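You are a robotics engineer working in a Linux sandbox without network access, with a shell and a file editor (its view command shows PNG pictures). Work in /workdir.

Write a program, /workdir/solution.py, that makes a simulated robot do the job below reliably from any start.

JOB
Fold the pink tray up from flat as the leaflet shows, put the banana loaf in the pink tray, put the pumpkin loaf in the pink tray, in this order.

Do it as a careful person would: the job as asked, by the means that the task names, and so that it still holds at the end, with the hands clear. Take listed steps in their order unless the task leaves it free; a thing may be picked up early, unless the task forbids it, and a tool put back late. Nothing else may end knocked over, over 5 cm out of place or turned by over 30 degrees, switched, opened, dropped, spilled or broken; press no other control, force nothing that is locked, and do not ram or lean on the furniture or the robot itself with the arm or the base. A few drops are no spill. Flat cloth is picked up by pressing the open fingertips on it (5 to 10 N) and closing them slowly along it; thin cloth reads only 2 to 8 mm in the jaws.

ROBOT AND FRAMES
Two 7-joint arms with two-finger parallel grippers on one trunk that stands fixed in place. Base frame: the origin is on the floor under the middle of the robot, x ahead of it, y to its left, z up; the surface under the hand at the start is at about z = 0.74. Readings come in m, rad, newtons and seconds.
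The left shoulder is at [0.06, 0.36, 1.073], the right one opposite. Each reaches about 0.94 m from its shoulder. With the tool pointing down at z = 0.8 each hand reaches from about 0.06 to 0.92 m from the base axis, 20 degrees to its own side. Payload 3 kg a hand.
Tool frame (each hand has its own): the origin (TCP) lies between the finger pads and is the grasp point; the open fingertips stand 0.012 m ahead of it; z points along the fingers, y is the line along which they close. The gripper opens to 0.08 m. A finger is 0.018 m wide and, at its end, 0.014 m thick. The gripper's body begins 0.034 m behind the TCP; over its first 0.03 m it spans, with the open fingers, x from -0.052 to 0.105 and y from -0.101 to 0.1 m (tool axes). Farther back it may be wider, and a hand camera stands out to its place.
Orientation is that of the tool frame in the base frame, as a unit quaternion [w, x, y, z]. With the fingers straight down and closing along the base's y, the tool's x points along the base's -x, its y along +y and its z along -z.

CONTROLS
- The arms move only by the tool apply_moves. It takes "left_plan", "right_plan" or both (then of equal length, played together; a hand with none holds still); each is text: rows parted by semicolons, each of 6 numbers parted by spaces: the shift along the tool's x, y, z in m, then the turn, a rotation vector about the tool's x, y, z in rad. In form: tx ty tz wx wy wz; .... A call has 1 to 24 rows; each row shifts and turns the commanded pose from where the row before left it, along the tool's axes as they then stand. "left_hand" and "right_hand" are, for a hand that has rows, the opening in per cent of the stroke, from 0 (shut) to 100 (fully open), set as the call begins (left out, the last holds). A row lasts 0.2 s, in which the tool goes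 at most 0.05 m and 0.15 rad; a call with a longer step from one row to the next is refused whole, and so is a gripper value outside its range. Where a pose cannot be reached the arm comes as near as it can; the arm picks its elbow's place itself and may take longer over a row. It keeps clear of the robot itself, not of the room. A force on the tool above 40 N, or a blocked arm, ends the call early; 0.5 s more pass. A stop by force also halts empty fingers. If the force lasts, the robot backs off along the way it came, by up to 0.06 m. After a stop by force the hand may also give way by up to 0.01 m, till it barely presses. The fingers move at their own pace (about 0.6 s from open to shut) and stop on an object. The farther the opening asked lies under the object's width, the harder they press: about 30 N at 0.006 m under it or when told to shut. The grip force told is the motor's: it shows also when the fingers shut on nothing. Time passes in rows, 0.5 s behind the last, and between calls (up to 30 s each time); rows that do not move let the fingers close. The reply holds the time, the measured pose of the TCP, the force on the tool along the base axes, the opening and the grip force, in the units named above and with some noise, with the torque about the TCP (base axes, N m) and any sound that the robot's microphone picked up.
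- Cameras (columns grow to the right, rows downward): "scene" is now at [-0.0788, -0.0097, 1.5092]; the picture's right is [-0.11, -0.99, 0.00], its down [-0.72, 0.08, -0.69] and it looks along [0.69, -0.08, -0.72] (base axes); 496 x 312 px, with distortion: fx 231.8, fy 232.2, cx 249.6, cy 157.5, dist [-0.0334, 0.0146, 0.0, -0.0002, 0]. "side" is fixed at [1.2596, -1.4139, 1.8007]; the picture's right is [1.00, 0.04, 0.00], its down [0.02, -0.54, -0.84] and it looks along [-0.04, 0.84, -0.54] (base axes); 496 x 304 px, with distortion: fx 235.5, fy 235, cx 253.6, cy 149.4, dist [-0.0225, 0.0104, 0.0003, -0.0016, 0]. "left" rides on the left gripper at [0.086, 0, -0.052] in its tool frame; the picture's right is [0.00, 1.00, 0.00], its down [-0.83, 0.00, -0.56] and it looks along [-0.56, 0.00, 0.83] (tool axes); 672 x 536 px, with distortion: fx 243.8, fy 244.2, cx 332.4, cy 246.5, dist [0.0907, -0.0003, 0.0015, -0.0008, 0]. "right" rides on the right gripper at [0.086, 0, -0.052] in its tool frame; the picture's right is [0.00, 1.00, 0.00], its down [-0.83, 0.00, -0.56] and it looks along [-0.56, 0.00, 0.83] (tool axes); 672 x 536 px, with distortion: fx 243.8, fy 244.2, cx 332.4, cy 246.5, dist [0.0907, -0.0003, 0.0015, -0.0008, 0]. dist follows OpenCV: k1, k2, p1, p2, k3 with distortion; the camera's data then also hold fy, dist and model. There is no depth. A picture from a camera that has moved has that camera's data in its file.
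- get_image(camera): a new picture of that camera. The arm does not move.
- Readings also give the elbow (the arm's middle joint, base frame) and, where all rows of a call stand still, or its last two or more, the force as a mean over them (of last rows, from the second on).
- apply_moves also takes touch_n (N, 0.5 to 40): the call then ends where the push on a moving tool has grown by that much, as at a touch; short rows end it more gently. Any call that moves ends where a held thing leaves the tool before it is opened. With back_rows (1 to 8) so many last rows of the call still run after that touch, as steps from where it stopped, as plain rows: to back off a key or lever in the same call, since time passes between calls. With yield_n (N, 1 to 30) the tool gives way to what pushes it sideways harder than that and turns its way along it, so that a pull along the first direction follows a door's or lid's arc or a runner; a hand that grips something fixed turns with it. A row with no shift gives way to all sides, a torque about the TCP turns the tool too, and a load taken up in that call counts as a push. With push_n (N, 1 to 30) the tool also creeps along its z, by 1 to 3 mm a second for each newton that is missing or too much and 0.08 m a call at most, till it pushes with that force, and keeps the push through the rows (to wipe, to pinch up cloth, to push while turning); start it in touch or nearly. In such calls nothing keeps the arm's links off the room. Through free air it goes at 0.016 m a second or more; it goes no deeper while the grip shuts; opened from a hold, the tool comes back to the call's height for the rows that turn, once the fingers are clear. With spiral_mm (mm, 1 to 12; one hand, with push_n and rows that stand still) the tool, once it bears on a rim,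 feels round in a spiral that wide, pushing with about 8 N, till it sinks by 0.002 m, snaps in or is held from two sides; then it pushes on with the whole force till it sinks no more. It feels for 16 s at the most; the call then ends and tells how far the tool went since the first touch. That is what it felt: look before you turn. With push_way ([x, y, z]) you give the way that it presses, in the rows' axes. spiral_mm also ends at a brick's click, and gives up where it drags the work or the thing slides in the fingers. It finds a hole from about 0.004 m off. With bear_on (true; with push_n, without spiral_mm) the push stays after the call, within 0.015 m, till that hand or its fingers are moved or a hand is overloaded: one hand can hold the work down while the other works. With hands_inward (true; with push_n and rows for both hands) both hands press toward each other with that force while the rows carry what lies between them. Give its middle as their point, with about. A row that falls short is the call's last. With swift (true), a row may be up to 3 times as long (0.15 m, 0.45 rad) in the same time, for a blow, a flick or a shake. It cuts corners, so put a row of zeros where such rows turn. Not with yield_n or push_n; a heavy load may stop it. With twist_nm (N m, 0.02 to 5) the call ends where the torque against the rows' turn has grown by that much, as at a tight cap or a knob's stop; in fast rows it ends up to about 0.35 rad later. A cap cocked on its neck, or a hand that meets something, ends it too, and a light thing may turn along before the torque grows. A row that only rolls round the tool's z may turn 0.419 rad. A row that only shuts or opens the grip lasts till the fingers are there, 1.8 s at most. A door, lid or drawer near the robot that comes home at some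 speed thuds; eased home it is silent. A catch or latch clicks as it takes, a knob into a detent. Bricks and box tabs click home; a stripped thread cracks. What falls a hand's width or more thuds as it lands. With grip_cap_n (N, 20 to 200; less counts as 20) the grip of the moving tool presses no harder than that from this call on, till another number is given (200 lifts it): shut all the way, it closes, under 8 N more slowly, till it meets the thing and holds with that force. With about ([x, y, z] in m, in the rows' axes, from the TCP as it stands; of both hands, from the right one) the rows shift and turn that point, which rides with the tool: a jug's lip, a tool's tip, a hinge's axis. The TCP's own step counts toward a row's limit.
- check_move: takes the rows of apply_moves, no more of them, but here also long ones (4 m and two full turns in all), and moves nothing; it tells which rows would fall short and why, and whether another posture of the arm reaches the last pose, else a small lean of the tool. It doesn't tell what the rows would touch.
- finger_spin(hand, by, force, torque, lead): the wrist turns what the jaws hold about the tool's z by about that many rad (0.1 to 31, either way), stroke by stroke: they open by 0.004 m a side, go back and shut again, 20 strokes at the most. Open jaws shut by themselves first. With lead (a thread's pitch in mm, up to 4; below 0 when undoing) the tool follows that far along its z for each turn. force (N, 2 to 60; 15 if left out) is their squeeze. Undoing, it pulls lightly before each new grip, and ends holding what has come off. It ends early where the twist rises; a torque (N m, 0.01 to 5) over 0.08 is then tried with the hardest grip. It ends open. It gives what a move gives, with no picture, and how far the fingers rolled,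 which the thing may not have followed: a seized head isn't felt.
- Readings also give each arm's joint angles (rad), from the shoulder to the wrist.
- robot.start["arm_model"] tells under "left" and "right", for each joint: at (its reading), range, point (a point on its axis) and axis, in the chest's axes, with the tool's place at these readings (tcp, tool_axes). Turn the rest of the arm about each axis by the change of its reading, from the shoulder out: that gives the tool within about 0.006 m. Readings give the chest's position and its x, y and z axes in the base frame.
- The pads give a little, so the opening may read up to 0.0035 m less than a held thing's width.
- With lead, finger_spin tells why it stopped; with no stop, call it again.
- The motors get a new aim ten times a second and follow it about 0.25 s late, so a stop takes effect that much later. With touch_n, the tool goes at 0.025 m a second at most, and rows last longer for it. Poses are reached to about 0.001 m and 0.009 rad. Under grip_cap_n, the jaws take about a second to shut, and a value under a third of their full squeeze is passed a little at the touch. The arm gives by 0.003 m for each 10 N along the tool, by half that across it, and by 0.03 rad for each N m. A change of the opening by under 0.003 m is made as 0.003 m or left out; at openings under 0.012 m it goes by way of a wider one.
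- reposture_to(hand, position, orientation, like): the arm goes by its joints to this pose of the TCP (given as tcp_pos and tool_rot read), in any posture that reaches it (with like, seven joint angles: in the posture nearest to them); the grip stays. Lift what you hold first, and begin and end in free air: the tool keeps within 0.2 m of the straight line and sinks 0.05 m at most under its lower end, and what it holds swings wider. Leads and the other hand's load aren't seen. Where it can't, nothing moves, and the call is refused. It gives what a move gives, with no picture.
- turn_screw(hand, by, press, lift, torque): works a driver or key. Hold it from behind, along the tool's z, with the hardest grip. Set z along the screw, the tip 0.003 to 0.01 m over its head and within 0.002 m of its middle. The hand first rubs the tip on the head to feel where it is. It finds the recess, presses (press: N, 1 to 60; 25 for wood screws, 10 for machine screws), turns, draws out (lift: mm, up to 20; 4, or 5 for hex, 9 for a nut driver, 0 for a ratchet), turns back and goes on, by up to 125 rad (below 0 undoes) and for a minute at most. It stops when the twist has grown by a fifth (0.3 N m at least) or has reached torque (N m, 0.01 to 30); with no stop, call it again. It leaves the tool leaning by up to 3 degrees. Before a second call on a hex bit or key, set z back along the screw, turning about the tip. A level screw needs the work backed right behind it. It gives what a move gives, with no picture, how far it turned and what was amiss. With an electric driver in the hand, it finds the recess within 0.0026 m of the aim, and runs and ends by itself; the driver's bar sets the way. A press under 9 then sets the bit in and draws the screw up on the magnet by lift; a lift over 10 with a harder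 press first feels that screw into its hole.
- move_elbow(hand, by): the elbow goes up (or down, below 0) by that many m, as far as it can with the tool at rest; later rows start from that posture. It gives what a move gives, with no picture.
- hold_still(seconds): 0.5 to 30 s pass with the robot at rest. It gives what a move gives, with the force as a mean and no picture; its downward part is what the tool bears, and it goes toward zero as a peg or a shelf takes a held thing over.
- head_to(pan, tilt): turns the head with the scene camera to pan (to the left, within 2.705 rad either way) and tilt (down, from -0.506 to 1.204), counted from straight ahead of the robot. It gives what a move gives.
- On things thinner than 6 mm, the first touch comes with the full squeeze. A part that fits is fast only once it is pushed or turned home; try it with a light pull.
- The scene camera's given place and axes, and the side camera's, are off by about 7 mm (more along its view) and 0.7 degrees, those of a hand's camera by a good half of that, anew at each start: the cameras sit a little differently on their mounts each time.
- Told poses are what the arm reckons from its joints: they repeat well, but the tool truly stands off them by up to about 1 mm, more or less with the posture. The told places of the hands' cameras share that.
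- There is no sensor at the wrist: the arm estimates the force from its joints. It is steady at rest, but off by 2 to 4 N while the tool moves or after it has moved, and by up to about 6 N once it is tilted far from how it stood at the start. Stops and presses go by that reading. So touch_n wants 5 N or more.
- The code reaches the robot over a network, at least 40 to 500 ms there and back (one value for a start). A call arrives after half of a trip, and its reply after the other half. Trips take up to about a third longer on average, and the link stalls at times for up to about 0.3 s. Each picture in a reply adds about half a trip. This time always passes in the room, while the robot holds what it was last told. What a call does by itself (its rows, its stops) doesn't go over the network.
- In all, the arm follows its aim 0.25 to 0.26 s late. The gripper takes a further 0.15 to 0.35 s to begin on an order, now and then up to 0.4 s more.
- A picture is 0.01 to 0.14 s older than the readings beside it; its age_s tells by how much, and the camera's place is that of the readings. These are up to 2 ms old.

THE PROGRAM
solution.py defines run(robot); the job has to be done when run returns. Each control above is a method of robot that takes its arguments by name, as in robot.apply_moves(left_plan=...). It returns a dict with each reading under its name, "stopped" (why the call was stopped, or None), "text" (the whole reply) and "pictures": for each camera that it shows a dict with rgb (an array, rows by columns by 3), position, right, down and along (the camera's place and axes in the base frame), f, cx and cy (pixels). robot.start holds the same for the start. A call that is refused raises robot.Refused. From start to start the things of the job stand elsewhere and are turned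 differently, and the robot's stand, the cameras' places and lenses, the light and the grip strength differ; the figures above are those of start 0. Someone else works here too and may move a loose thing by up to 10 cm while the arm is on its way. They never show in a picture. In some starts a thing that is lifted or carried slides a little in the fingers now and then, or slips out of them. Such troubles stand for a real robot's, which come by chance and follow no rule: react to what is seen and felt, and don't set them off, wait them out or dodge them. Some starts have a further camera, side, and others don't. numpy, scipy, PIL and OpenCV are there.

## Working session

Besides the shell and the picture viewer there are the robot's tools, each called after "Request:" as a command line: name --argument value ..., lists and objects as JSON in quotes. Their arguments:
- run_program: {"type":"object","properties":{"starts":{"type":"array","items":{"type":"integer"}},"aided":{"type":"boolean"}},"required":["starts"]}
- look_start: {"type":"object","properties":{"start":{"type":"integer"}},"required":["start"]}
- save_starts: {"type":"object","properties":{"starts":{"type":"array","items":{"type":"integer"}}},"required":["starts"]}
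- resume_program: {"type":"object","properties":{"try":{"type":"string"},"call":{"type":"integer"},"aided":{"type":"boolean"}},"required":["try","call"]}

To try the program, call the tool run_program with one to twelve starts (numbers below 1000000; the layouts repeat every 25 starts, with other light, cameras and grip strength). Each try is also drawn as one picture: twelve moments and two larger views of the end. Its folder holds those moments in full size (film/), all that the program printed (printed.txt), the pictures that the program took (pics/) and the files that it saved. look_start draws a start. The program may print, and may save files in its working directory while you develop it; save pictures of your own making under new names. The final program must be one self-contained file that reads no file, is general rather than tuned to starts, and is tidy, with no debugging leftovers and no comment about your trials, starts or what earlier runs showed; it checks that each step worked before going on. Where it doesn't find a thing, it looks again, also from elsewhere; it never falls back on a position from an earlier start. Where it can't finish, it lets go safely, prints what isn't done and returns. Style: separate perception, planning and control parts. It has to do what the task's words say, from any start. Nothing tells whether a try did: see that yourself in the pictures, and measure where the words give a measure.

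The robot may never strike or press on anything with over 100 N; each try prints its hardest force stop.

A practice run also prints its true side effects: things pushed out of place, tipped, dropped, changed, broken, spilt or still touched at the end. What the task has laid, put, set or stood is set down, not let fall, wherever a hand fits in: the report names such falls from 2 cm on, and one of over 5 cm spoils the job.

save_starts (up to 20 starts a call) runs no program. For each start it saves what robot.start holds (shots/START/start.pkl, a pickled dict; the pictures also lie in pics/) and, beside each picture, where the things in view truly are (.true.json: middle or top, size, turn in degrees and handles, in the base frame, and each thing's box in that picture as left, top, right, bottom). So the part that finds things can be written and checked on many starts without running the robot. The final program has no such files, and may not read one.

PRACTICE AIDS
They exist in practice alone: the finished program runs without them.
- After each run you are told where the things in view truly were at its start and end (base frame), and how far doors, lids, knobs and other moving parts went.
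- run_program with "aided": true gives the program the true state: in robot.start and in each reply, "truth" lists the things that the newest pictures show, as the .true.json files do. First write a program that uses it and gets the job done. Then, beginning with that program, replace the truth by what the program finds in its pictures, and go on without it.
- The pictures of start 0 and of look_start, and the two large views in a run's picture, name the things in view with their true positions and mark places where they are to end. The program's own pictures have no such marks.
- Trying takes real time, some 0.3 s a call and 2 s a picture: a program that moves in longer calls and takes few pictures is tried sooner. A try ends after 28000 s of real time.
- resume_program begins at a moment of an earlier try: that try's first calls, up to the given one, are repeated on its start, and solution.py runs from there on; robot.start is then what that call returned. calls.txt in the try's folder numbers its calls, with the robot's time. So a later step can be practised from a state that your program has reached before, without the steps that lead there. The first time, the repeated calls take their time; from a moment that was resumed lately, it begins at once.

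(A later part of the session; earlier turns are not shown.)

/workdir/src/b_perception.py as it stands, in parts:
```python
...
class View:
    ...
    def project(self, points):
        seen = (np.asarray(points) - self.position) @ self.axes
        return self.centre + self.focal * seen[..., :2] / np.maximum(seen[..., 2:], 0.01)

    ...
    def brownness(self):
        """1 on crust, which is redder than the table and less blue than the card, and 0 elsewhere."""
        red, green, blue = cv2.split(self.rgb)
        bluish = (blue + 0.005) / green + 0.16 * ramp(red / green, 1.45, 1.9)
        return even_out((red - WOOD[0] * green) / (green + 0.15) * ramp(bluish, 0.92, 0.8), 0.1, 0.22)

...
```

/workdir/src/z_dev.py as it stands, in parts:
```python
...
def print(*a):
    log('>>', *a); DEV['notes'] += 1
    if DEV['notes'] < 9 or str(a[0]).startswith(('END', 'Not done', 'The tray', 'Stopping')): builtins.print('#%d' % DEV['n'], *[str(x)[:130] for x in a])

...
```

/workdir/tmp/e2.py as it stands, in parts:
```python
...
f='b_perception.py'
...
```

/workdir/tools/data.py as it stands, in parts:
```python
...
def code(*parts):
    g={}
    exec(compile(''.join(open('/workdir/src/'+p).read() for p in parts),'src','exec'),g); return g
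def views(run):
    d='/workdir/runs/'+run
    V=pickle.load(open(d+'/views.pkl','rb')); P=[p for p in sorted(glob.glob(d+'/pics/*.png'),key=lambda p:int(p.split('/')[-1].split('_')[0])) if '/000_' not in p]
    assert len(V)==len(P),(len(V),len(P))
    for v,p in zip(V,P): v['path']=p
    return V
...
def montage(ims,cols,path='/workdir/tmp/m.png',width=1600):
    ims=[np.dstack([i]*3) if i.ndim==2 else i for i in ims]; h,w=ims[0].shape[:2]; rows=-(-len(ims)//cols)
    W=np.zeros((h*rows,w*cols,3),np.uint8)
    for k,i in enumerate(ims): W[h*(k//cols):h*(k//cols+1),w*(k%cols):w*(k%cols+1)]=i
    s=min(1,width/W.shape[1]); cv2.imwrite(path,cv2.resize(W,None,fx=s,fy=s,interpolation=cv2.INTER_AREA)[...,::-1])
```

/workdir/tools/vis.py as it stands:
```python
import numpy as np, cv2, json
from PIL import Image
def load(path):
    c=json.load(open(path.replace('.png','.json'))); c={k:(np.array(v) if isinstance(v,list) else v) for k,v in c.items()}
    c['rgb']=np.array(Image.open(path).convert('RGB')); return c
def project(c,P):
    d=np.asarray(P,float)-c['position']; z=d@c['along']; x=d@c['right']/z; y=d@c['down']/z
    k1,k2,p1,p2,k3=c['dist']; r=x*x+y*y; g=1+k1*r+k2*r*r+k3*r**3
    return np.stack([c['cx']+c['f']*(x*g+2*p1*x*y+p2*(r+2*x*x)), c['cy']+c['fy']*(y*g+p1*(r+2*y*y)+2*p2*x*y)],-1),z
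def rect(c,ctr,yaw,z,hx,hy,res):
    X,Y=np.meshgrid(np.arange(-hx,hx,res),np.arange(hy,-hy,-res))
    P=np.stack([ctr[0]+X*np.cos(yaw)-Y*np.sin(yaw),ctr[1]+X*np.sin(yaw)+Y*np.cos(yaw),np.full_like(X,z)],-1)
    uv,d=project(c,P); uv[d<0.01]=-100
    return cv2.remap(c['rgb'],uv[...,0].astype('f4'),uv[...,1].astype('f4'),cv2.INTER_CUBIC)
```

```bash
cd /workdir && cat src/e_job.py; cat tools/build.sh tools/resume.py; cat tmp/p7a.py; cat src/z_dev.py
```

```text
# ======================================================================================
# The job
# ======================================================================================

SURVEY_HEADINGS = {"left": (180, 90, 250), "right": (270, 180)}
BLANK_LOOKOUTS = ((0.66, 0.16), (0.76, 0.2), (0.68, -0.02), (0.66, 0.36))
TRAY_LOOKOUTS = ((0, 0, 0), (0, 0, 0.05), (0.08, 0, 0.02), (0, 50, 0.05), (0, 0, 0.1), (0, 0, 0))    # ahead, turn, rise
LOAF_LOOKOUTS = ((0.68, -0.24), (0.8, -0.24), (0.66, -0.05), (0.6, -0.42))


class GiveUp(Exception):
    """The job cannot be finished."""


class Job:
    """Looks, takes the next step, and looks again."""

    def __init__(self, robot):
        self.arms = Arms(robot)
        self.eyes = Eyes(robot)
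        self.tries = Counter()
        self.edge = None
        self.tray = None
        self.worked = set()     # sides that were folded since the last look
        self.latched = set()
        self.loaves = {}        # by name, where each last lay
        self.held = None        # name of the loaf in the right hand
        self.loaded = []        # names of the loaves in the tray
        self.berth = None       # for the held loaf: the front side, and the offset across the tray

    def attempt(self, name, limit, action, *arguments):
        """Runs one try of a step; after a setback the hands withdraw. Returns whether it ran through."""
        self.tries[name] += 1
        if self.tries[name] > limit:
            raise GiveUp("%s did not succeed in %d tries" % (name, limit))
        try:
            action(*arguments)
            return True
        except Setback as setback:
            print("%s: %s" % (name, setback))
            withdraw(self.arms, keep_hold=self.held is not None)
            return False

    def rest(self, hand):
        self.arms.travel(hand, rest_pose(hand))
        self.arms.straighten(hand)

    # ---- looking

    def view(self, hand, target, heading=180, height=0.23):
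        self.rest("right" if hand == "left" else "left")
        self.arms.travel(hand, view_pose(hand, target, heading, height), still=2)
        if heading == 180 and self.held is None:
            self.arms.straighten(hand)
        return self.eyes.view(hand)

    def survey(self):
        """Finds the blank, calibrates both cameras on it, and finds the table's edge and the loaves."""
        blanks = (find_blank(self.view("left", target, height=0.28)) for target in BLANK_LOOKOUTS)
        self.tray = next((blank for blank in blanks if blank is not None), None)
        if self.tray is None:
            raise Setback("the blank is not in sight")
        sideways = []
        for hand, headings in SURVEY_HEADINGS.items():
            views = [self.view(hand, self.tray.frame.xy - [0.045 * (heading != 180), 0], heading)
                     for heading in headings]
            mount, self.tray, misfit = calibrate(views, self.tray)
            if misfit > TRAY_MISFIT:
                raise Setback("the views of the blank disagree")
            self.eyes.mounts[hand] = mount
            sideways += [view for view, heading in zip(views, headings) if heading != 180]
        self.edge = find_edge(sideways)
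        if self.edge is None:
            raise Setback("the table's edge is not in sight")
        self.look_for_loaves(LOAVES)

    def look_for_loaves(self, names):
        """Looks where the loaves were last seen, then elsewhere, until those named are found."""
        known = [self.loaves[name].frame.xy for name in names if name in self.loaves]
        missing = set(names)
        for heading, height in ((180, 0.22), (250, 0.26)):
            for target in [*known, *LOAF_LOOKOUTS]:
                view = self.view("right", np.asarray(target) - [0.05 * (heading != 180), 0], heading, height)
                found = find_loaves(view)
                self.loaves.update(found)
                missing -= set(found)
                if not missing:
                    return
        raise Setback("the %s loaf is not in sight" % " and the ".join(sorted(missing)))

    def look_at_tray(self, hand="left", height=0.23):
        """Measures the tray from over it; where it has moved or is unclear, looks again."""
        for ahead, turn, rise in TRAY_LOOKOUTS:
            aimed_at = self.tray.frame
            heading = 180 + turn * (1 if hand == "right" else -1)
            view = self.view(hand, aimed_at.xy + [ahead, 0], heading, height + rise)
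            if hand == "right" and self.held is None:
                self.loaves.update(find_loaves(view))
            if self.make_out_tray(view) and self.tray.frame.distance(aimed_at) < 0.04:
                self.worked.clear()
                self.latched = {side for side in self.latched if self.tray.is_rolled(side)}
                return
        raise Setback("the tray cannot be made out")

    def make_out_tray(self, view):
        for loaf in self.lying():
            view.ignore(loaf)
        if self.held is not None:
            view.ignore(loaf_in_grip(self.arms.measured("right")))
        if self.is_folded():
            view.ignore_murk()
        tray = track_tray(view, self.tray, self.worked)
        self.tray = tray or self.tray
        return tray is not None

    def look_in_hand(self):
        """Returns the right camera's view and how far the held loaf has slid, as (along, up)."""
        self.arms.follow("right", [self.arms.aim["right"]], still=2)
        view, planned = self.eyes.view("right"), loaf_in_grip(self.arms.measured("right"))
        for loaf in self.lying():
            view.ignore(loaf)
        hanging = track_loaf(view, planned, IN_THE_JAWS, SQUEEZED_SHAPE)
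        if hanging is None and not feels_loaf(self.arms):
            self.held = None
            raise Setback("the loaf is not in the fingers")
        hanging = hanging or planned
        return view, (planned.frame.from_base(hanging.frame.origin)[0], hanging.base - planned.base)

    def lying(self):
        return [loaf for name, loaf in self.loaves.items() if name != self.held]

    def contents(self):
        return [self.loaves[name] for name in self.loaded]

    def is_folded(self):
        return len(self.latched) == len(FLAP_SIDES)

    # ---- folding

    def fold_tray(self):
        while True:
            self.look_at_tray()
            step = next_step(self.tray, self.latched)
            if step is None:
                return
            name = "%s %d.%d" % step
            place = work_place(self.edge, self.loaves.values())
            needs_overhang = step.kind in ("lift wall", "roll flap")
            if is_placed(self.tray.facing(step.side), place, 1 if needs_overhang else 2.5):
                self.attempt(name, 4, self.fold, step, self.tries[name])
            else:
                self.attempt("placing the tray to " + name, 8, self.place_tray, step.side, place)

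    def place_tray(self, side, place):
        """Brings the tray to the place with that side toward the robot."""
        frame = self.tray.facing(side)
        self.rest("right")
        if self.tray.folds[END_SIDES, 0].max() >= 60:
            carry_tray(self.arms, carry_path(self.tray, side, place, self.contents()))
        elif abs(frame.yaw - place.yaw) > 3 and frame.distance(place) < 0.05:
            swivel_blank(self.arms, frame, place)
        else:
            drag_blank(self.arms, frame, place)
            place = Frame(*place.xy, frame.yaw)
        self.tray = Tray(Frame(*place.xy, wrap(place.yaw - 90 * side - 180)), self.tray.folds)

    def fold(self, step, earlier_tries):
        arms, frame = self.arms, self.tray.facing(step.side)
        self.worked.add(step.side)
        if step.kind == "lift wall":
            lift_wall(arms, frame)
        elif step.kind == "crease wall":
            crease_wall(arms, frame, WALL_OVERBEND + 3 * earlier_tries)
        elif step.kind == "tuck ear":
            sign = 1 if step.fold == 1 else -1
            tuck_ear(arms, frame, sign, self.tray.folds[step.side, 0], EAR_OVERBEND + 3 * earlier_tries)
        else:
            if step.kind == "roll flap":
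                roll_flap(arms, frame)
            else:
                self.rest("left")
                straddle_flap(arms, frame)
            self.tray = after_latching(self.tray, step.side)
            if latch_flap(arms, frame):
                self.latched.add(step.side)
                self.worked.clear()

    # ---- loading

    def load_tray(self):
        while True:
            if self.held is None:
                self.take_stock()
            waiting = [name for name in LOAVES if name not in self.loaded]
            if not waiting:
                return
            side, outside = front_flap(self.tray), [self.loaves[name] for name in waiting]
            frame = self.tray.facing(side)
            if self.held is not None:
                self.attempt("setting the %s loaf down" % self.held, 6, self.deliver)
            elif not suits_loading(frame, self.edge, outside) and self.tries["moving the tray"] < 4:
                self.attempt("moving the tray", 4, self.place_tray, side, loading_place(self.edge, outside))
            elif self.loaded and room_beside(frame, self.contents()[0])[1] < 0.013:
                self.attempt("making room", 4, nudge_loaf, self.arms, frame, self.contents()[0])
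            else:
                self.berth = side, free_berth(frame, self.contents())
                self.attempt("picking the %s loaf up" % waiting[0], 8, self.fetch, waiting[0])

    def take_stock(self):
        self.look_for_loaves(LOAVES)
        self.look_at_tray("right", 0.18)
        self.loaded = [name for name in LOAVES if lies_in_tray(self.loaves[name], self.tray)]

    def fetch(self, name):
        """Comes down on a loaf in stages, checking at each that it still lies there, and lifts it."""
        arms = self.arms
        arms.travel("right", loaf_grip(self.loaves[name], 0.1), LOAF_OPEN, still=2)
        self.loaves.update(find_loaves(self.eyes.view("right")))
        arms.travel("right", loaf_grip(self.loaves[name], 0.036), still=2)
        loaf = track_loaf(self.eyes.view("right"), self.loaves[name], ANYWHERE)
        if loaf is None:
            raise Setback("the loaf has moved")
        self.loaves[name] = loaf
        arms.follow("right", [loaf_grip(loaf, 0.032)])
        arms.feel_along("right", [loaf_grip(loaf)], force=7)
        self.held = name
        close_on_loaf(arms)
        with suppress(Slip):
            arms.shift("right", UP * 0.014, step=0.004)
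        _, (_, sag) = self.look_in_hand()
        if sag < -0.008 or not feels_loaf(arms):
            self.put_back(sag)
            raise Setback("the loaf is not held well")

    def deliver(self):
        """Carries the held loaf over its berth, makes sure of loaf and tray, and sets it down."""
        arms, (side, across) = self.arms, self.berth
        _, (along, sag) = self.look_in_hand()
        for _ in range(4):
            place = Loaf(self.tray.facing(side).moved(0, across), CARD)
            over = loaf_grip(place, LOAF_CARRY - CARD + abs(sag))
            arms.shift("right", UP * max(0, over.tip_height - arms.aim["right"].tip_height), step=0.012)
            arms.follow("right", [over], step=0.015, turn=5)
            view, (along, sag) = self.look_in_hand()
            if not self.make_out_tray(view):
                self.look_at_tray("right", 0.16)
            elif self.tray.facing(side).moved(0, across).distance(place.frame) < 0.006:
                place = Loaf(self.tray.facing(side).moved(0, across), CARD)
                shift = -along * over.axes[:, 0]
                arms.follow("right", [loaf_grip(place, LOAF_CARRY - CARD + abs(sag)).shifted(shift)], step=0.005)
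                set_down(arms, loaf_grip(place).shifted(shift))
                self.loaves[self.held], self.held = place, None
                return
        raise Setback("the tray does not stay under the hand")

    def put_back(self, sag=0.0):
        """Sets the held loaf down where it lay."""
        pose = loaf_grip(self.loaves[self.held], max(0.0, -sag))
        if np.linalg.norm(self.arms.aim["right"].position - pose.position) > 0.03:
            self.arms.travel("right", pose.shifted(UP * LOAF_CARRY))
        set_down(self.arms, pose)
        self.held = None

    # ---- ending

    def stop_safely(self):
        """Puts a held loaf back and takes the hands clear."""
        try:
            if self.held is not None:
                self.put_back()
            withdraw(self.arms)
        except Setback as setback:
            print("While letting go: %s" % setback)

    def unfinished(self):
        return (["folding the tray"] * (not self.is_folded())
                + ["putting the %s loaf in the tray" % name for name in LOAVES if name not in self.loaded])


def run(robot):
    job = Job(robot)
    try:
        for name, stage in (("surveying", job.survey), ("folding", job.fold_tray), ("loading", job.load_tray)):
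            while not job.attempt(name, 4, stage):
                pass
        job.rest("right")
    except (GiveUp, Setback, robot.Refused) as reason:
        print("Stopping: %s." % reason)
        job.stop_safely()
    unfinished = job.unfinished()
    print("Not done: %s." % ", ".join(unfinished) if unfinished else "The tray is folded and both loaves lie in it.")
#!/bin/bash
# stub | dev | final
cd /workdir/src
case $1 in
 stub) cat a_geometry.py c_planning.py d_control.py e_job.py y_stub.py z_dev.py $2 > ../solution.py;;
 dev) cat a_geometry.py b_perception.py c_planning.py d_control.py e_job.py z_dev.py $2 > ../solution.py;;
 final) cat a_geometry.py b_perception.py c_planning.py d_control.py e_job.py > ../solution.py;;
esac
python3 -m py_compile ../solution.py && wc -l ../solution.py
"""resume.py RUN N [probe.py]: builds solution.py that goes on from picture call N of RUN"""
import sys,pickle,re,subprocess,numpy as np
run,n=sys.argv[1],int(sys.argv[2]); d='/workdir/runs/'+run
V=pickle.load(open(d+'/views.pkl','rb')); v=[v for v in V if v['n']<=n][-1]
mounts={w['hand']:w['mount'].tolist() for w in V}
L=open(d+'/log.txt').read(); m=re.search(r'edge \(array\(\[(.*?),(.*?)\]\), (\S+?)\)',L)
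e=v['expected']; loaves=v['loaves']
s='''

def restore(job):
    job.eyes.mounts = {h: np.array(m) for h, m in %r.items()}
    job.edge = Frame(%s, %s, %s)
    job.tray = Tray(Frame(%r, %r, %r), %r)
    job.latched, job.worked = %r, %r
    job.loaves = {k: Loaf(Frame(*l[:3]), l[3]) for k, l in %r.items()}
    DEV['n'] = %d
Job.survey = restore
'''%(mounts,m[1],m[2],m[3],float(e[0]),float(e[1]),float(e[2]),e[3].round(1).tolist(),set(v['latched']),set(v['worked']),{k:[float(x) for x in l] for k,l in loaves.items()},n)
if len(sys.argv)>3: s+=open(sys.argv[3]).read()
open('/workdir/tmp/extra.py','w').write(s); subprocess.run(['/workdir/tools/build.sh','dev','/workdir/tmp/extra.py'])

DROPS = [("banana", 0.17), ("banana", 0.03), ("pumpkin", 0.10)]      # list of (loaf name, share of the way or distance from tray middle)
_deliver = Job.deliver
def deliver(job):
    a = job.arms
    if DROPS and DROPS[0][0] == job.held:
        _, dist = DROPS.pop(0); side, across = job.berth
        over = loaf_grip(Loaf(job.tray.facing(side).moved(0, across), CARD), LOAF_CARRY - CARD)
        a.shift('right', UP * max(0, over.tip_height - a.aim['right'].tip_height), step=0.012)
        now = a.aim['right']; L = np.linalg.norm(now.position - over.position)
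        a.follow('right', [now.toward(over, 1 - dist / L)], step=0.015, turn=5)
        a.set_jaws('right', 0.07); a.set_jaws('right', 0.049); log('DROPPED', loafs())
        raise Slip('test drop')
    _deliver(job)
Job.deliver = deliver
def fold_done(job): job.latched = {1, 3}
Job.fold_tray = fold_done


# ---------------------------------------------------------------- development only
import pickle, time, builtins
np.set_printoptions(precision=4, suppress=True, linewidth=200)
DEV = dict(T={}, n=0, views=[], job=None, log=open('log.txt', 'w', buffering=1), notes=0)
def log(*a): builtins.print(*a, file=DEV['log'])
def print(*a):
    log('>>', *a); DEV['notes'] += 1
    if DEV['notes'] < 9 or str(a[0]).startswith(('END', 'Not done', 'The tray', 'Stopping')): builtins.print('#%d' % DEV['n'], *[str(x)[:130] for x in a])

def true_tray(near=None):
    T = DEV['T']
    if 'pink tray' not in T: return None
    t = T['pink tray']; yaw = t['yaw'] - 90
    ref = 0 if near is None else near.frame.yaw
    F = Frame(t['centre'][0], t['centre'][1], ref + wrap(yaw - ref, 180))
    folds = np.zeros((4, 3))
    for n, x in T.items():
        if 'pivot' not in x or 'local' not in x: continue
        p = x['local'] * (1 if abs(wrap(F.yaw - yaw)) < 90 else -1)
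        if n.endswith('ear'):
            side = 0 if p[0] > 0 else 2
            folds[side, 2 if p[0] * p[1] > 0 else 1] = x['now']
        elif 'outer' in n or 'top' in n or 'inner' in n:
            folds[1 if p[1] > 0 else 3, 0 if 'outer' in n else 1 if 'top' in n else 2] = x['now']
        else: folds[0 if p[0] > 0 else 2, 0] = x['now']
    return Tray(F, folds)

def show(tray):
    if tray is None: return 'None'
    return '(%.4f %.4f %.1f) ' % (*tray.frame.xy, tray.frame.yaw) + '|'.join(' '.join('%.0f' % a for a in r) for r in tray.folds)

class Spy:
    def __init__(s, robot):
        s.r = robot; s.start = robot.start; s.last = robot.start; s.Refused = robot.Refused; s.note(robot.start)
    def note(s, rep):
        t = rep.get('truth')
        if t is not None:
            if isinstance(t, dict): t = t.get('things', [])
            for x in t: DEV['T'][x['name']] = x
            tr = DEV['T'].get('pink tray')
            for x in t:
                if 'pivot' in x and tr is not None: x['local'] = Frame(tr['centre'][0], tr['centre'][1], tr['yaw'] - 90).from_base(x['pivot'])
        if 'time_s' in rep and 'left_tcp_pos' in rep:
            s.last = rep
            for l in rep['text'].split('\n'):
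                if not l.startswith(('time_s', 'left_', 'right_', 'chest', 'head pan', 'left joints allow', 'right joints allow', 'stopped in row', 'stops so far')) and 'as much as was asked' not in l:
                    log('   NOTE #%d' % DEV['n'], l[:200])
    def __getattr__(s, name):
        f = getattr(s.r, name)
        def call(**kw):
            rep = f(**kw); DEV['n'] += 1; s.note(rep)
            if name == 'check_move' and 'would fall short' in rep['text']: log('   CHECK #%d' % DEV['n'], rep['text'][:420].replace('\n', ' '))
            job = DEV['job']
            if name in ('apply_moves', 'hold_still') and job.held:
                log('      held #%d tip %.4f op %.4f ff %.1f F %s %s' % (DEV['n'], rep['right_tcp_pos'][2] - 0.752, rep['right_opening'], rep['right_finger_force'], rep['right_force'], (rep['stopped'] or '')[:60]))
            if name == 'reposture_to':
                h = kw['hand']; log('      posture #%d' % DEV['n'], h, np.round(rep[h + '_joint angles'], 1), np.round((np.array(rep[h + '_tcp_pos']) - kw['position']) * 1e3, 1))
            if name == 'apply_moves' and 'left_plan' not in kw and kw.get('right_hand') == 0 and 0.006 < rep['right_opening'] < 0.04: log('      shut #%d %.4f' % (DEV['n'], rep['right_opening']))
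            if name == 'get_image':
                h = kw['camera']; pack = lambda t: None if t is None else (*t.frame.xy, t.frame.yaw, t.folds.copy())
                DEV['views'].append(dict(n=DEV['n'], hand=h, true=pack(true_tray(job.tray)), expected=pack(job.tray), T=dict(DEV['T']), latched=set(job.latched), worked=set(job.worked),
                                         mount=job.eyes.mounts[h].copy(), held=job.held, loaves={k: (*l.frame.xy, l.frame.yaw, l.base) for k, l in job.loaves.items()},
                                         tcp=s.last[h + '_tcp_pos'], rot=s.last[h + '_tool_rot'], opening=s.last[h + '_opening']))
                pickle.dump(DEV['views'], open('views.pkl', 'wb'))
            return rep
        return call

def loafs(): return ' '.join('%s(%.3f %.3f %.3f y%.0f t%.0f)' % (n[0], *t['centre'], t['yaw'], t['tilt']) for n in LOAVES for t in [DEV['T'].get(n + ' loaf')] if t)
def seen_loaf(l): return 'None' if l is None else '(%.3f %.3f %.3f y%.0f)' % (*l.frame.xy, l.base + 0.763, l.frame.yaw)
_init, _attempt, _run, _track, _find, _trackl, _cal, _edge = Job.__init__, Job.attempt, run, track_tray, find_loaves, track_loaf, calibrate, find_edge
def init(s, robot): DEV['job'] = s; _init(s, robot)
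def attempt(s, name, *a):
    n = DEV['n']; r = _attempt(s, name, *a); L = s.arms.reading
    log('#%d-%d t=%.0f %s%s' % (n, DEV['n'], L['time_s'], name, '' if r else ' FAILED'))
    if not r: log('    joints', np.round(L['left_joint angles'], 1), np.round(L['right_joint angles'], 1))
    return r
def track_tray(view, expected, worked=()):
    r = _track(view, expected, worked); t = true_tray(r or expected)
    e = '' if r is None or t is None else 'err %s fold %.0f' % (np.round([*(r.frame.xy - t.frame.xy) * 1e3, wrap(r.frame.yaw - t.frame.yaw)], 1), np.abs(r.folds - t.folds).max())
    log('   see #%d %s m%.2f %s' % (DEV['n'], show(r), tray_misfit(view, view.pinkness(), r or expected), e))
    if t is not None and (r is None or np.abs(r.folds - t.folds).max() > 7): log('      true', show(t))
    return r
def find_loaves(view):
    r = _find(view); log('   loaves #%d' % DEV['n'], ' '.join(k[0] + seen_loaf(l) for k, l in r.items()), ' true', loafs()); return r
def track_loaf(view, *a):
    r = _trackl(view, *a); log('   loaf #%d' % DEV['n'], seen_loaf(r), ' true', loafs()); return r
def calibrate(views, tray):
    r = _cal(views, tray); log('   cal', r[0], show(r[1])[:24], 'm%.2f' % r[2], 'true', show(true_tray(r[1]))[:24]); return r
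def find_edge(views):
    r = _edge(views); log('   edge', r and (r.xy, r.yaw)); return r
Job.__init__, Job.attempt = init, attempt
def run(robot):
    t = time.time(); _run(Spy(robot)); print('END real %.0f' % (time.time() - t))
```

```bash
cd /workdir && python3 tools/resume.py 046_start2 498 tmp/p7a.py && tail -45 solution.py | cut -c1-200 && sed -n 494,502p runs/046_start2/calls.txt | cut -c1-160
```

```text
1642 ../solution.py
    return r
def track_tray(view, expected, worked=()):
    r = _track(view, expected, worked); t = true_tray(r or expected)
    e = '' if r is None or t is None else 'err %s fold %.0f' % (np.round([*(r.frame.xy - t.frame.xy) * 1e3, wrap(r.frame.yaw - t.frame.yaw)], 1), np.abs(r.folds - t.folds).max())
    log('   see #%d %s m%.2f %s' % (DEV['n'], show(r), tray_misfit(view, view.pinkness(), r or expected), e))
    if t is not None and (r is None or np.abs(r.folds - t.folds).max() > 7): log('      true', show(t))
    return r
def find_loaves(view):
    r = _find(view); log('   loaves #%d' % DEV['n'], ' '.join(k[0] + seen_loaf(l) for k, l in r.items()), ' true', loafs()); return r
def track_loaf(view, *a):
    r = _trackl(view, *a); log('   loaf #%d' % DEV['n'], seen_loaf(r), ' true', loafs()); return r
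def calibrate(views, tray):
    r = _cal(views, tray); log('   cal', r[0], show(r[1])[:24], 'm%.2f' % r[2], 'true', show(true_tray(r[1]))[:24]); return r
def find_edge(views):
    r = _edge(views); log('   edge', r and (r.xy, r.yaw)); return r
Job.__init__, Job.attempt = init, attempt
def run(robot):
    t = time.time(); _run(Spy(robot)); print('END real %.0f' % (time.time() - t))


def restore(job):
    job.eyes.mounts = {h: np.array(m) for h, m in {'left': [0.003232741766164639, 0.0009020952004554799, 0.002313414858649907, -0.5963697014768546, 0.1258626789174165, 0.07684002811439192], 'right': [
    job.edge = Frame(0.47,  0.  , 0.0)
    job.tray = Tray(Frame(0.6200000000000001, 0.0, 90.0), [[89.0, 90.0, 90.0], [90.0, 90.0, 90.0], [89.0, 90.0, 90.0], [90.0, 90.0, 90.0]])
    job.latched, job.worked = {1, 3}, set()
    job.loaves = {k: Loaf(Frame(*l[:3]), l[3]) for k, l in {'banana': [0.6553659396577446, -0.28351888493346794, 146.57915880407148, 0.008], 'pumpkin': [0.7074993872210684, -0.20557067989865827, 146.1
    DEV['n'] = 498
Job.survey = restore

DROPS = [("banana", 0.17), ("banana", 0.03), ("pumpkin", 0.10)]      # list of (loaf name, share of the way or distance from tray middle)
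_deliver = Job.deliver
def deliver(job):
    a = job.arms
    if DROPS and DROPS[0][0] == job.held:
        _, dist = DROPS.pop(0); side, across = job.berth
        over = loaf_grip(Loaf(job.tray.facing(side).moved(0, across), CARD), LOAF_CARRY - CARD)
        a.shift('right', UP * max(0, over.tip_height - a.aim['right'].tip_height), step=0.012)
        now = a.aim['right']; L = np.linalg.norm(now.position - over.position)
        a.follow('right', [now.toward(over, 1 - dist / L)], step=0.015, turn=5)
        a.set_jaws('right', 0.07); a.set_jaws('right', 0.049); log('DROPPED', loafs())
        raise Slip('test drop')
    _deliver(job)
Job.deliver = deliver
def fold_done(job): job.latched = {1, 3}
Job.fold_tray = fold_done
494 689.7 s apply_moves
495 689.9 s get_image
496 690.4 s check_move
497 693.0 s apply_moves
498 693.2 s get_image
499 693.7 s check_move
500 696.3 s apply_moves
501 696.5 s get_image
502 696.9 s check_move
```

Request:
resume_program --try "046_start2" --call 498 --aided true

```text
start 2: the program ran to its end; ended at 871 s after 194 calls; force stops 0; side effects: banana loaf was let fall 4 cm into its place; picture: runs/051_start2/film.png
truly, at the start (base frame, m): pink tray middle [0.734, 0.159, 0.741], turned 81.0 degrees; banana loaf middle [0.656, -0.284, 0.771], turned -34.0 degrees; pink tray inside top [0.73, 0.159, 0.743], turned 81.0 degrees; pumpkin loaf middle [0.707, -0.208, 0.771], turned -34.0 degrees; loaf board middle [0.682, -0.246, 0.744], turned -34.0 degrees; pink tray left inner wall middle [0.708, -0.009, 0.741], turned to 0.0 degrees (shut 90.0, open 0.0); pink tray back wall middle [0.63, 0.175, 0.741], turned to -0.0 degrees (shut 90.0, open 0.0); pink tray right back ear middle [0.649, 0.289, 0.741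], turned to 0.0 degrees (shut 90.0, open 0.0); pink tray left wall top middle [0.712, 0.02, 0.741], turned to 0.0 degrees (shut 90.0, open 0.0); pink tray left back ear middle [0.613, 0.061, 0.741], turned to 0.0 degrees (shut 90.0, open 0.0); pink tray left outer wall middle [0.717, 0.05, 0.741], turned to 0.0 degrees (shut 90.0, open 0.0); pink tray right outer wall middle [0.751, 0.267, 0.741], turned to 0.0 degrees (shut 90.0, open 0.0); pink tray left front ear middle [0.819, 0.028, 0.741], turned to 0.0 degrees (shut 90.0, open 0.0); pink tray right wall top middle [0.756, 0.297, 0.741], turned to 0.0 degrees (shut 90.0, open 0.0); pink tray right inner wall middle [0.76, 0.326, 0.741], turned to 0.0 degrees (shut 90.0, open 0.0); pink tray front wall middle [0.838, 0.142, 0.741], turned to 0.0 degrees (shut 90.0, open 0.0)
truly, at the end (base frame, m): pink tray middle [0.621, -0.001, 0.741], turned -180.0 degrees; banana loaf middle [0.63, -0.154, 0.787], turned -14.0 degrees; pink tray inside top [0.621, -0.005, 0.743], turned -180.0 degrees; pumpkin loaf middle [0.707, -0.208, 0.771], turned -34.0 degrees; loaf board middle [0.682, -0.246, 0.744], turned -34.0 degrees; pink tray back wall middle [0.621, -0.08, 0.768], turned to 89.4 degrees (shut 90.0, open 0.0); pink tray right back ear middle [0.541, -0.045, 0.767], turned to 89.6 degrees (shut 90.0, open 0.0)
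truly, parts that move: pink tray left inner wall turns from 90 (shut) to 0 (open) degrees: 0 at the start, 0 to 109.6 on the way, 89.9 at the end; pink tray back wall turns from 90 (shut) to 0 (open) degrees: -0 at the start, -0 to 139.9 on the way, 89.4 at the end; pink tray right back ear turns from 90 (shut) to 0 (open) degrees: 0 at the start, -7.1 to 160.5 on the way, 89.6 at the end; pink tray left wall top turns from 90 (shut) to 0 (open) degrees: 0 at the start, -0.2 to 99.1 on the way, 89.3 at the end; pink tray left back ear turns from 90 (shut) to 0 (open) degrees: 0 at the start, -7.1 to 163.2 on the way, 89.6 at the end; pink tray left outer wall turns from 90 (shut) to 0 (open) degrees: 0 at the start, -0.9 to 90.5 on the way, 89.5 at the end; pink tray right outer wall turns from 90 (shut) to 0 (open) degrees: 0 at the start, -1.4 to 90.5 on the way, 89.5 at the end; pink tray left front ear turns from 90 (shut) to 0 (open) degrees: 0 at the start, -9.5 to 161.5 on the way, 89.6 at the end
#533 setting the banana loaf down: test drop
#541 setting the banana loaf down: test drop
#544 setting the banana loaf down: the loaf is not in the fingers
#583 loading: the banana loaf is not in sight
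#619 loading: the banana loaf is not in sight
#655 loading: the banana loaf is not in sight
#692 loading: the banana loaf is not in sight
#692 Stopping: loading did not succeed in 4 tries.
#692 Not done: putting the banana loaf in the tray, putting the pumpkin loaf in the tray.
#692 END real 184
```

```bash
cd /workdir && cut -c1-210 runs/051_start2/log.txt | head -90; ls runs/051_start2 runs/051_start2/pics | head -60
```

```text
   NOTE #0 taken
#0-498 t=693 surveying
#498-498 t=693 folding
   loaves #503 b(0.655 -0.283 0.771 y147) p(0.707 -0.205 0.771 y145)  true b(0.656 -0.284 0.771 y-34 t0) p(0.707 -0.208 0.771 y-34 t0)
   loaves #506   true b(0.656 -0.284 0.771 y-34 t0) p(0.707 -0.208 0.771 y-34 t0)
   see #506 (0.6211 0.0006 90.2) 89 90 90|90 90 90|89 90 90|90 90 90 m0.08 err [0.1 1.6 0.2] fold 1
   loaves #509 b(0.656 -0.284 0.771 y147) p(0.707 -0.206 0.771 y146)  true b(0.656 -0.284 0.771 y-34 t0) p(0.707 -0.208 0.771 y-34 t0)
   loaf #512 (0.656 -0.284 0.772 y147)  true b(0.656 -0.284 0.771 y-34 t0) p(0.707 -0.208 0.771 y-34 t0)
      held #518 tip 0.0336 op 0.0436 ff 11.1 F [-0.2, -1.0, 2.1] stopped in row 2 (right hand): the held thing left the tool;
      held #519 tip 0.0335 op 0.0486 ff 2.6 F [-0.4, -0.9, 1.7] 
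      held #520 tip 0.0335 op 0.0486 ff 1.8 F [-0.4, -0.7, 1.7] 
      held #522 tip 0.0468 op 0.0486 ff 1.5 F [-1.0, -1.8, -2.2] 
      held #524 tip 0.0473 op 0.0486 ff 2.5 F [-0.8, -2.0, -2.0] 
   loaf #525 (0.658 -0.285 0.783 y146)  true b(0.656 -0.285 0.785 y-34 t0) p(0.707 -0.208 0.771 y-34 t0)
#506-525 t=717 picking the banana loaf up
      held #527 tip 0.0947 op 0.0486 ff 2.2 F [-0.3, 0.8, -3.2] 
      held #529 tip 0.0943 op 0.0486 ff 2.5 F [0.5, -2.9, -1.6] 
      held #531 tip 0.0952 op 0.0698 ff 0.0 F [0.1, -2.2, -0.1] 
      held #533 tip 0.0951 op 0.0486 ff 0.0 F [0.1, -2.2, -0.1] 
DROPPED b(0.630 -0.154 0.787 y-14 t35) p(0.707 -0.208 0.771 y-34 t0)
>> setting the banana loaf down: test drop
#525-533 t=724 setting the banana loaf down FAILED
    joints [-0.1 -0.2 -0.3  2.5 -0.1  0.8 -0.4] [ 0.6  0.5 -0.3  2.   0.2  0.7  0.5]
      held #535 tip 0.0951 op 0.0486 ff 0.1 F [0.1, -2.1, -0.1] 
      held #537 tip 0.0951 op 0.0486 ff 0.1 F [-0.7, -3.0, 1.0] 
      held #539 tip 0.0950 op 0.0698 ff 0.0 F [0.4, -3.0, 0.5] 
      held #541 tip 0.0950 op 0.0486 ff 0.0 F [0.4, -3.0, 0.4] 
DROPPED b(0.630 -0.154 0.787 y-14 t35) p(0.707 -0.208 0.771 y-34 t0)
>> setting the banana loaf down: test drop
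#533-541 t=732 setting the banana loaf down FAILED
    joints [-0.1 -0.2 -0.3  2.5 -0.1  0.8 -0.4] [ 0.7  0.6 -0.2  1.8  0.1  0.8  0.5]
      held #543 tip 0.0950 op 0.0486 ff 0.0 F [0.4, -2.9, 0.4] 
   loaf #544 None  true b(0.630 -0.154 0.787 y-14 t35) p(0.707 -0.208 0.771 y-34 t0)
>> setting the banana loaf down: the loaf is not in the fingers
#541-544 t=733 setting the banana loaf down FAILED
    joints [-0.1 -0.2 -0.3  2.5 -0.1  0.8 -0.4] [ 0.7  0.6 -0.2  1.8  0.1  0.8  0.5]
   loaves #549 p(0.705 -0.201 0.771 y140)  true b(0.630 -0.154 0.787 y-14 t35) p(0.707 -0.208 0.771 y-34 t0)
   loaves #552 p(0.707 -0.206 0.771 y147)  true b(0.630 -0.154 0.787 y-14 t35) p(0.707 -0.208 0.771 y-34 t0)
   loaves #555   true b(0.630 -0.154 0.787 y-14 t35) p(0.707 -0.208 0.771 y-34 t0)
      posture #558 right [ 0.2  0.6 -0.   1.5  0.   1.   0.2] [-0.1 -0.1  0.1]
   loaves #559   true b(0.630 -0.154 0.787 y-14 t35) p(0.707 -0.208 0.771 y-34 t0)
   loaves #562 p(0.712 -0.202 0.771 y140)  true b(0.630 -0.154 0.787 y-14 t35) p(0.707 -0.208 0.771 y-34 t0)
   loaves #565   true b(0.630 -0.154 0.787 y-14 t35) p(0.707 -0.208 0.771 y-34 t0)
   loaves #568 p(0.705 -0.205 0.771 y147)  true b(0.630 -0.154 0.787 y-14 t35) p(0.707 -0.208 0.771 y-34 t0)
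   loaves #571 p(0.706 -0.205 0.771 y145)  true b(0.630 -0.154 0.787 y-14 t35) p(0.707 -0.208 0.771 y-34 t0)
   loaves #574 p(0.705 -0.206 0.771 y146)  true b(0.630 -0.154 0.787 y-14 t35) p(0.707 -0.208 0.771 y-34 t0)
   loaves #577 p(0.706 -0.206 0.771 y146)  true b(0.630 -0.154 0.787 y-14 t35) p(0.707 -0.208 0.771 y-34 t0)
   loaves #580   true b(0.630 -0.154 0.787 y-14 t35) p(0.707 -0.208 0.771 y-34 t0)
   loaves #583   true b(0.630 -0.154 0.787 y-14 t35) p(0.707 -0.208 0.771 y-34 t0)
>> loading: the banana loaf is not in sight
#498-583 t=768 loading FAILED
    joints [-0.1 -0.2 -0.3  2.5 -0.1  0.8 -0.4] [ 0.1 -0.2 -0.3  2.5 -0.1  0.8 -1.3]
   loaves #586 p(0.705 -0.202 0.771 y143)  true b(0.630 -0.154 0.787 y-14 t35) p(0.707 -0.208 0.771 y-34 t0)
   loaves #589 p(0.706 -0.205 0.771 y147)  true b(0.630 -0.154 0.787 y-14 t35) p(0.707 -0.208 0.771 y-34 t0)
   loaves #592   true b(0.630 -0.154 0.787 y-14 t35) p(0.707 -0.208 0.771 y-34 t0)
   loaves #595 p(0.702 -0.203 0.771 y145)  true b(0.630 -0.154 0.787 y-14 t35) p(0.707 -0.208 0.771 y-34 t0)
   loaves #598 p(0.712 -0.202 0.771 y140)  true b(0.630 -0.154 0.787 y-14 t35) p(0.707 -0.208 0.771 y-34 t0)
   loaves #601   true b(0.630 -0.154 0.787 y-14 t35) p(0.707 -0.208 0.771 y-34 t0)
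   loaves #604 p(0.705 -0.205 0.771 y146)  true b(0.630 -0.154 0.787 y-14 t35) p(0.707 -0.208 0.771 y-34 t0)
   loaves #607 p(0.706 -0.205 0.771 y145)  true b(0.630 -0.154 0.787 y-14 t35) p(0.707 -0.208 0.771 y-34 t0)
   loaves #610 p(0.706 -0.206 0.771 y146)  true b(0.630 -0.154 0.787 y-14 t35) p(0.707 -0.208 0.771 y-34 t0)
   loaves #613 p(0.705 -0.206 0.771 y146)  true b(0.630 -0.154 0.787 y-14 t35) p(0.707 -0.208 0.771 y-34 t0)
   loaves #616   true b(0.630 -0.154 0.787 y-14 t35) p(0.707 -0.208 0.771 y-34 t0)
   loaves #619   true b(0.630 -0.154 0.787 y-14 t35) p(0.707 -0.208 0.771 y-34 t0)
>> loading: the banana loaf is not in sight
#583-619 t=802 loading FAILED
    joints [-0.1 -0.2 -0.3  2.5 -0.1  0.8 -0.4] [ 0.2 -0.2 -0.3  2.5 -0.1  0.9 -1.3]
   loaves #622 p(0.705 -0.202 0.771 y141)  true b(0.630 -0.154 0.787 y-14 t35) p(0.707 -0.208 0.771 y-34 t0)
   loaves #625   true b(0.630 -0.154 0.787 y-14 t35) p(0.707 -0.208 0.771 y-34 t0)
   loaves #628   true b(0.630 -0.154 0.787 y-14 t35) p(0.707 -0.208 0.771 y-34 t0)
   loaves #631   true b(0.630 -0.154 0.787 y-14 t35) p(0.707 -0.208 0.771 y-34 t0)
   loaves #634 p(0.712 -0.202 0.771 y140)  true b(0.630 -0.154 0.787 y-14 t35) p(0.707 -0.208 0.771 y-34 t0)
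   loaves #637   true b(0.630 -0.154 0.787 y-14 t35) p(0.707 -0.208 0.771 y-34 t0)
   loaves #640 p(0.706 -0.205 0.771 y146)  true b(0.630 -0.154 0.787 y-14 t35) p(0.707 -0.208 0.771 y-34 t0)
   loaves #643 p(0.706 -0.205 0.771 y145)  true b(0.630 -0.154 0.787 y-14 t35) p(0.707 -0.208 0.771 y-34 t0)
   loaves #646 p(0.706 -0.206 0.771 y146)  true b(0.630 -0.154 0.787 y-14 t35) p(0.707 -0.208 0.771 y-34 t0)
   loaves #649 p(0.705 -0.206 0.771 y145)  true b(0.630 -0.154 0.787 y-14 t35) p(0.707 -0.208 0.771 y-34 t0)
   loaves #652   true b(0.630 -0.154 0.787 y-14 t35) p(0.707 -0.208 0.771 y-34 t0)
   loaves #655   true b(0.630 -0.154 0.787 y-14 t35) p(0.707 -0.208 0.771 y-34 t0)
>> loading: the banana loaf is not in sight
#619-655 t=835 loading FAILED
    joints [-0.1 -0.2 -0.3  2.5 -0.1  0.8 -0.4] [ 0.3 -0.2 -0.5  2.5 -0.1  0.9 -1.3]
   loaves #658 p(0.706 -0.203 0.771 y144)  true b(0.630 -0.154 0.787 y-14 t35) p(0.707 -0.208 0.771 y-34 t0)
   loaves #661   true b(0.630 -0.154 0.787 y-14 t35) p(0.707 -0.208 0.771 y-34 t0)
   loaves #664   true b(0.630 -0.154 0.787 y-14 t35) p(0.707 -0.208 0.771 y-34 t0)
      posture #667 right [ 0.2  0.6 -0.   1.5  0.   1.1  0.2] [ 0.6 -0.6 -0.2]
   loaves #668   true b(0.630 -0.154 0.787 y-14 t35) p(0.707 -0.208 0.771 y-34 t0)
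   loaves #671 p(0.712 -0.203 0.771 y140)  true b(0.630 -0.154 0.787 y-14 t35) p(0.707 -0.208 0.771 y-34 t0)
   loaves #674   true b(0.630 -0.154 0.787 y-14 t35) p(0.707 -0.208 0.771 y-34 t0)
   loaves #677 p(0.706 -0.205 0.771 y146)  true b(0.630 -0.154 0.787 y-14 t35) p(0.707 -0.208 0.771 y-34 t0)
runs/051_start2:
calls.txt
film
film.png
log.txt
pics
printed.txt
solution.py
views.pkl

runs/051_start2/pics:
547_right.json
547_right.png
552_right.json
552_right.png
555_right.json
555_right.png
558_right.json
558_right.png
561_right.json
561_right.png
575_right.json
575_right.png
594_right.json
594_right.png
599_right.json
599_right.png
602_right.json
602_right.png
605_right.json
605_right.png
609_right.json
609_right.png
612_right.json
612_right.png
616_right.json
616_right.png
619_right.json
619_right.png
622_right.json
622_right.png
625_right.json
625_right.png
628_right.json
628_right.png
631_right.json
631_right.png
634_right.json
634_right.png
637_right.json
637_right.png
640_right.json
640_right.png
643_right.json
643_right.png
646_right.json
646_right.png
649_right.json
649_right.png
652_right.json
```

View /workdir/runs/051_start2/film.png

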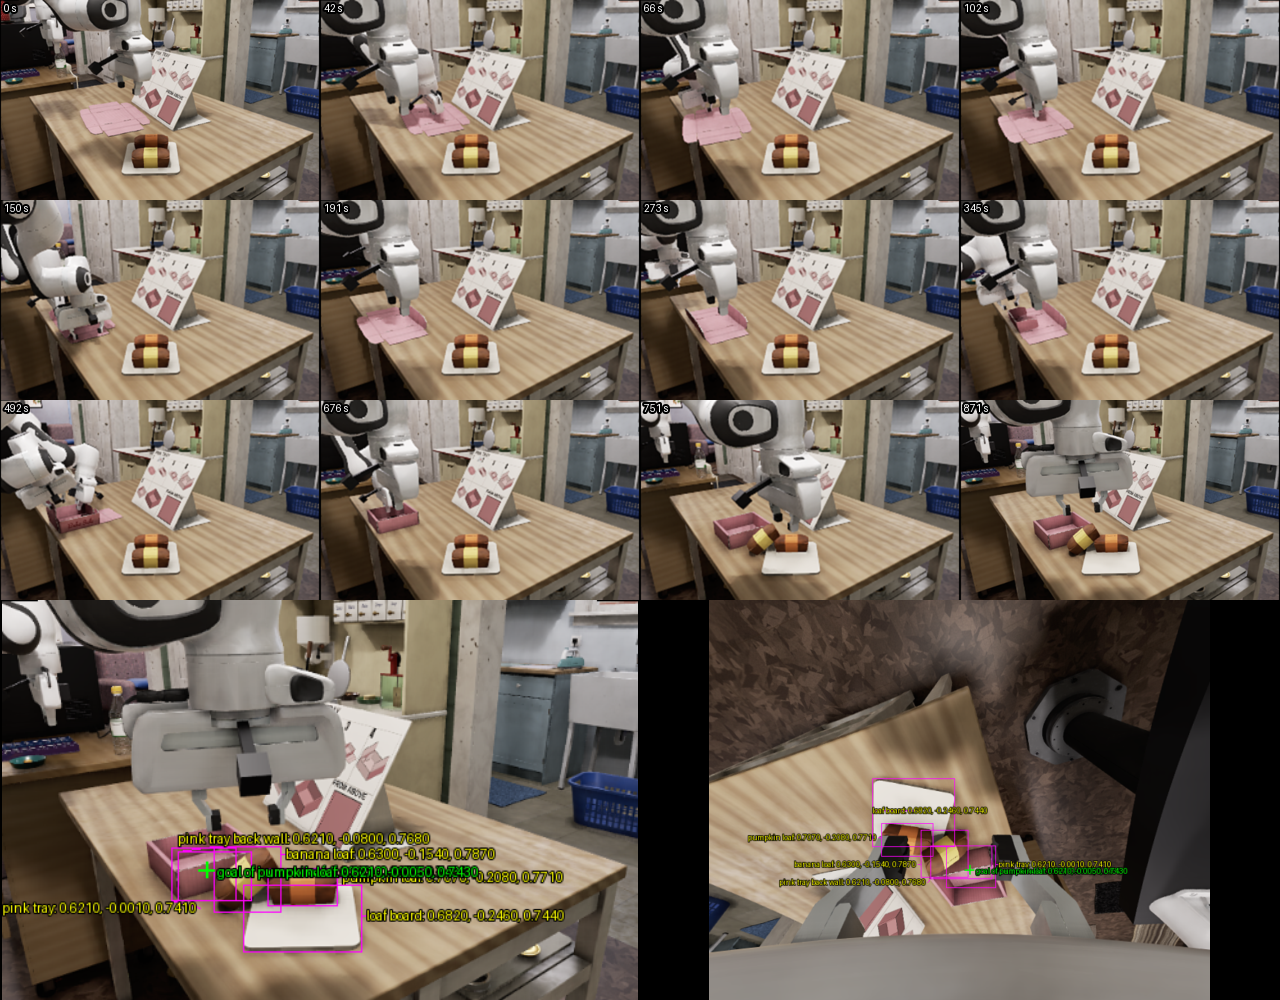

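```bash
cd /workdir
cat tools/data.py tools/ed.py; grep -n "not held well" -B12 runs/046_start6/log.txt | cut -c1-170 | tail -16
```

```text
import pickle,glob,numpy as np,sys,cv2
sys.path.insert(0,'/workdir/tools')
from vis import load
def code(*parts):
    g={}
    exec(compile(''.join(open('/workdir/src/'+p).read() for p in parts),'src','exec'),g); return g
def views(run):
    d='/workdir/runs/'+run
    V=pickle.load(open(d+'/views.pkl','rb')); P=[p for p in sorted(glob.glob(d+'/pics/*.png'),key=lambda p:int(p.split('/')[-1].split('_')[0])) if '/000_' not in p]
    assert len(V)==len(P),(len(V),len(P))
    for v,p in zip(V,P): v['path']=p
    return V
RUNS=['039_start3','040_start5','040_start10','040_start8','040_start1']
def montage(ims,cols,path='/workdir/tmp/m.png',width=1600):
    ims=[np.dstack([i]*3) if i.ndim==2 else i for i in ims]; h,w=ims[0].shape[:2]; rows=-(-len(ims)//cols)
    W=np.zeros((h*rows,w*cols,3),np.uint8)
    for k,i in enumerate(ims): W[h*(k//cols):h*(k//cols+1),w*(k%cols):w*(k%cols+1)]=i
    s=min(1,width/W.shape[1]); cv2.imwrite(path,cv2.resize(W,None,fx=s,fy=s,interpolation=cv2.INTER_AREA)[...,::-1])
def sub(f,a,b):
    f='/workdir/src/'+f; s=open(f).read(); assert s.count(a)==1,(f,a,s.count(a)); open(f,'w').write(s.replace(a,b))
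def between(f,a,b,new):
    f='/workdir/src/'+f; s=open(f).read(); assert s.count(a)==1,(f,a,s.count(a)); i=s.index(a); j=len(s) if b is None else s.index(b,i+1); open(f,'w').write(s[:i]+new+s[j:])
63-      held #513 tip 0.0340 op 0.0442 ff 10.2 F [1.6, -0.1, 1.0] stopped in row 3 (right hand): the held thing left the tool;
64-      held #514 tip 0.0340 op 0.0488 ff 19.6 F [1.6, -0.1, 1.4] 
65-      held #516 tip 0.0481 op 0.0492 ff 0.2 F [0.4, 1.6, -0.8] 
66-      held #518 tip 0.0478 op 0.0492 ff 0.1 F [0.5, 1.5, -0.9] 
67-   loaf #519 (0.645 -0.249 0.775 y217)  true b(0.646 -0.248 0.771 y-143 t0) p(0.700 -0.322 0.771 y-144 t0)
68-      held #521 tip 0.0430 op 0.0495 ff 0.1 F [0.7, 1.1, -0.1] stopped in row 4 (right hand): the force on the tool changed
69-      held #523 tip 0.0453 op 0.0492 ff 0.2 F [1.4, 2.1, -0.4] 
70-      held #525 tip 0.0433 op 0.0492 ff 0.1 F [0.9, 1.2, -0.7] stopped in row 3 (right hand): the force on the tool changed
71-      held #527 tip 0.0457 op 0.0492 ff 0.0 F [1.7, 1.5, -2.9] 
72-      held #529 tip 0.0436 op 0.0492 ff 0.1 F [1.0, 0.7, -1.4] stopped in row 2 (right hand): the force on the tool changed
73-      held #531 tip 0.0436 op 0.0564 ff 0.1 F [1.0, 0.8, -1.6] 
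74-      held #533 tip 0.1002 op 0.0564 ff 0.0 F [0.9, 0.4, -1.5] 
75:>> picking the banana loaf up: the loaf is not held well
```

```bash
cd /workdir && cat > tmp/g1.py <<'E'
import sys; sys.path.insert(0,'/workdir/tools')
from data import *
g=code('a_geometry.py','b_perception.py')
V=views('051_start2')
print(len(V),[v['n'] for v in V][:20])
ims=[]
for v in V:
    if v['n'] in (544,549,552,562,565,568):
        w=g['View'](load(v['path']),v['mount'])
        c=w.project(np.array([0.65,-0.17,0.78])).astype(int); x0=int(np.clip(c[0]-110,0,672-220)); y0=int(np.clip(c[1]-90,0,305-180))
        rgb=np.clip(w.rgb*150,0,255).astype(np.uint8)[y0:y0+180,x0:x0+220]; b=(w.brownness()*255).astype(np.uint8)[y0:y0+180,x0:x0+220]
        ims+=[cv2.resize(rgb,None,fx=1.5,fy=1.5),cv2.resize(b,None,fx=1.5,fy=1.5)]
        print(v['n'],np.round(w.position,3),[(np.round(f.xy,3),f.yaw) for f in g['loaf_candidates'](w,w.brownness())])
print(V[-1]['T']['banana loaf'])
montage(ims,4)
E
python3 tmp/g1.py
```

```text
Traceback (most recent call last):
  File "/workdir/tmp/g1.py", line 4, in <module>
    V=views('051_start2')
  File "/workdir/tools/data.py", line 10, in views
    assert len(V)==len(P),(len(V),len(P))
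           ^^^^^^^^^^^^^^
AssertionError: (54, 55)
```

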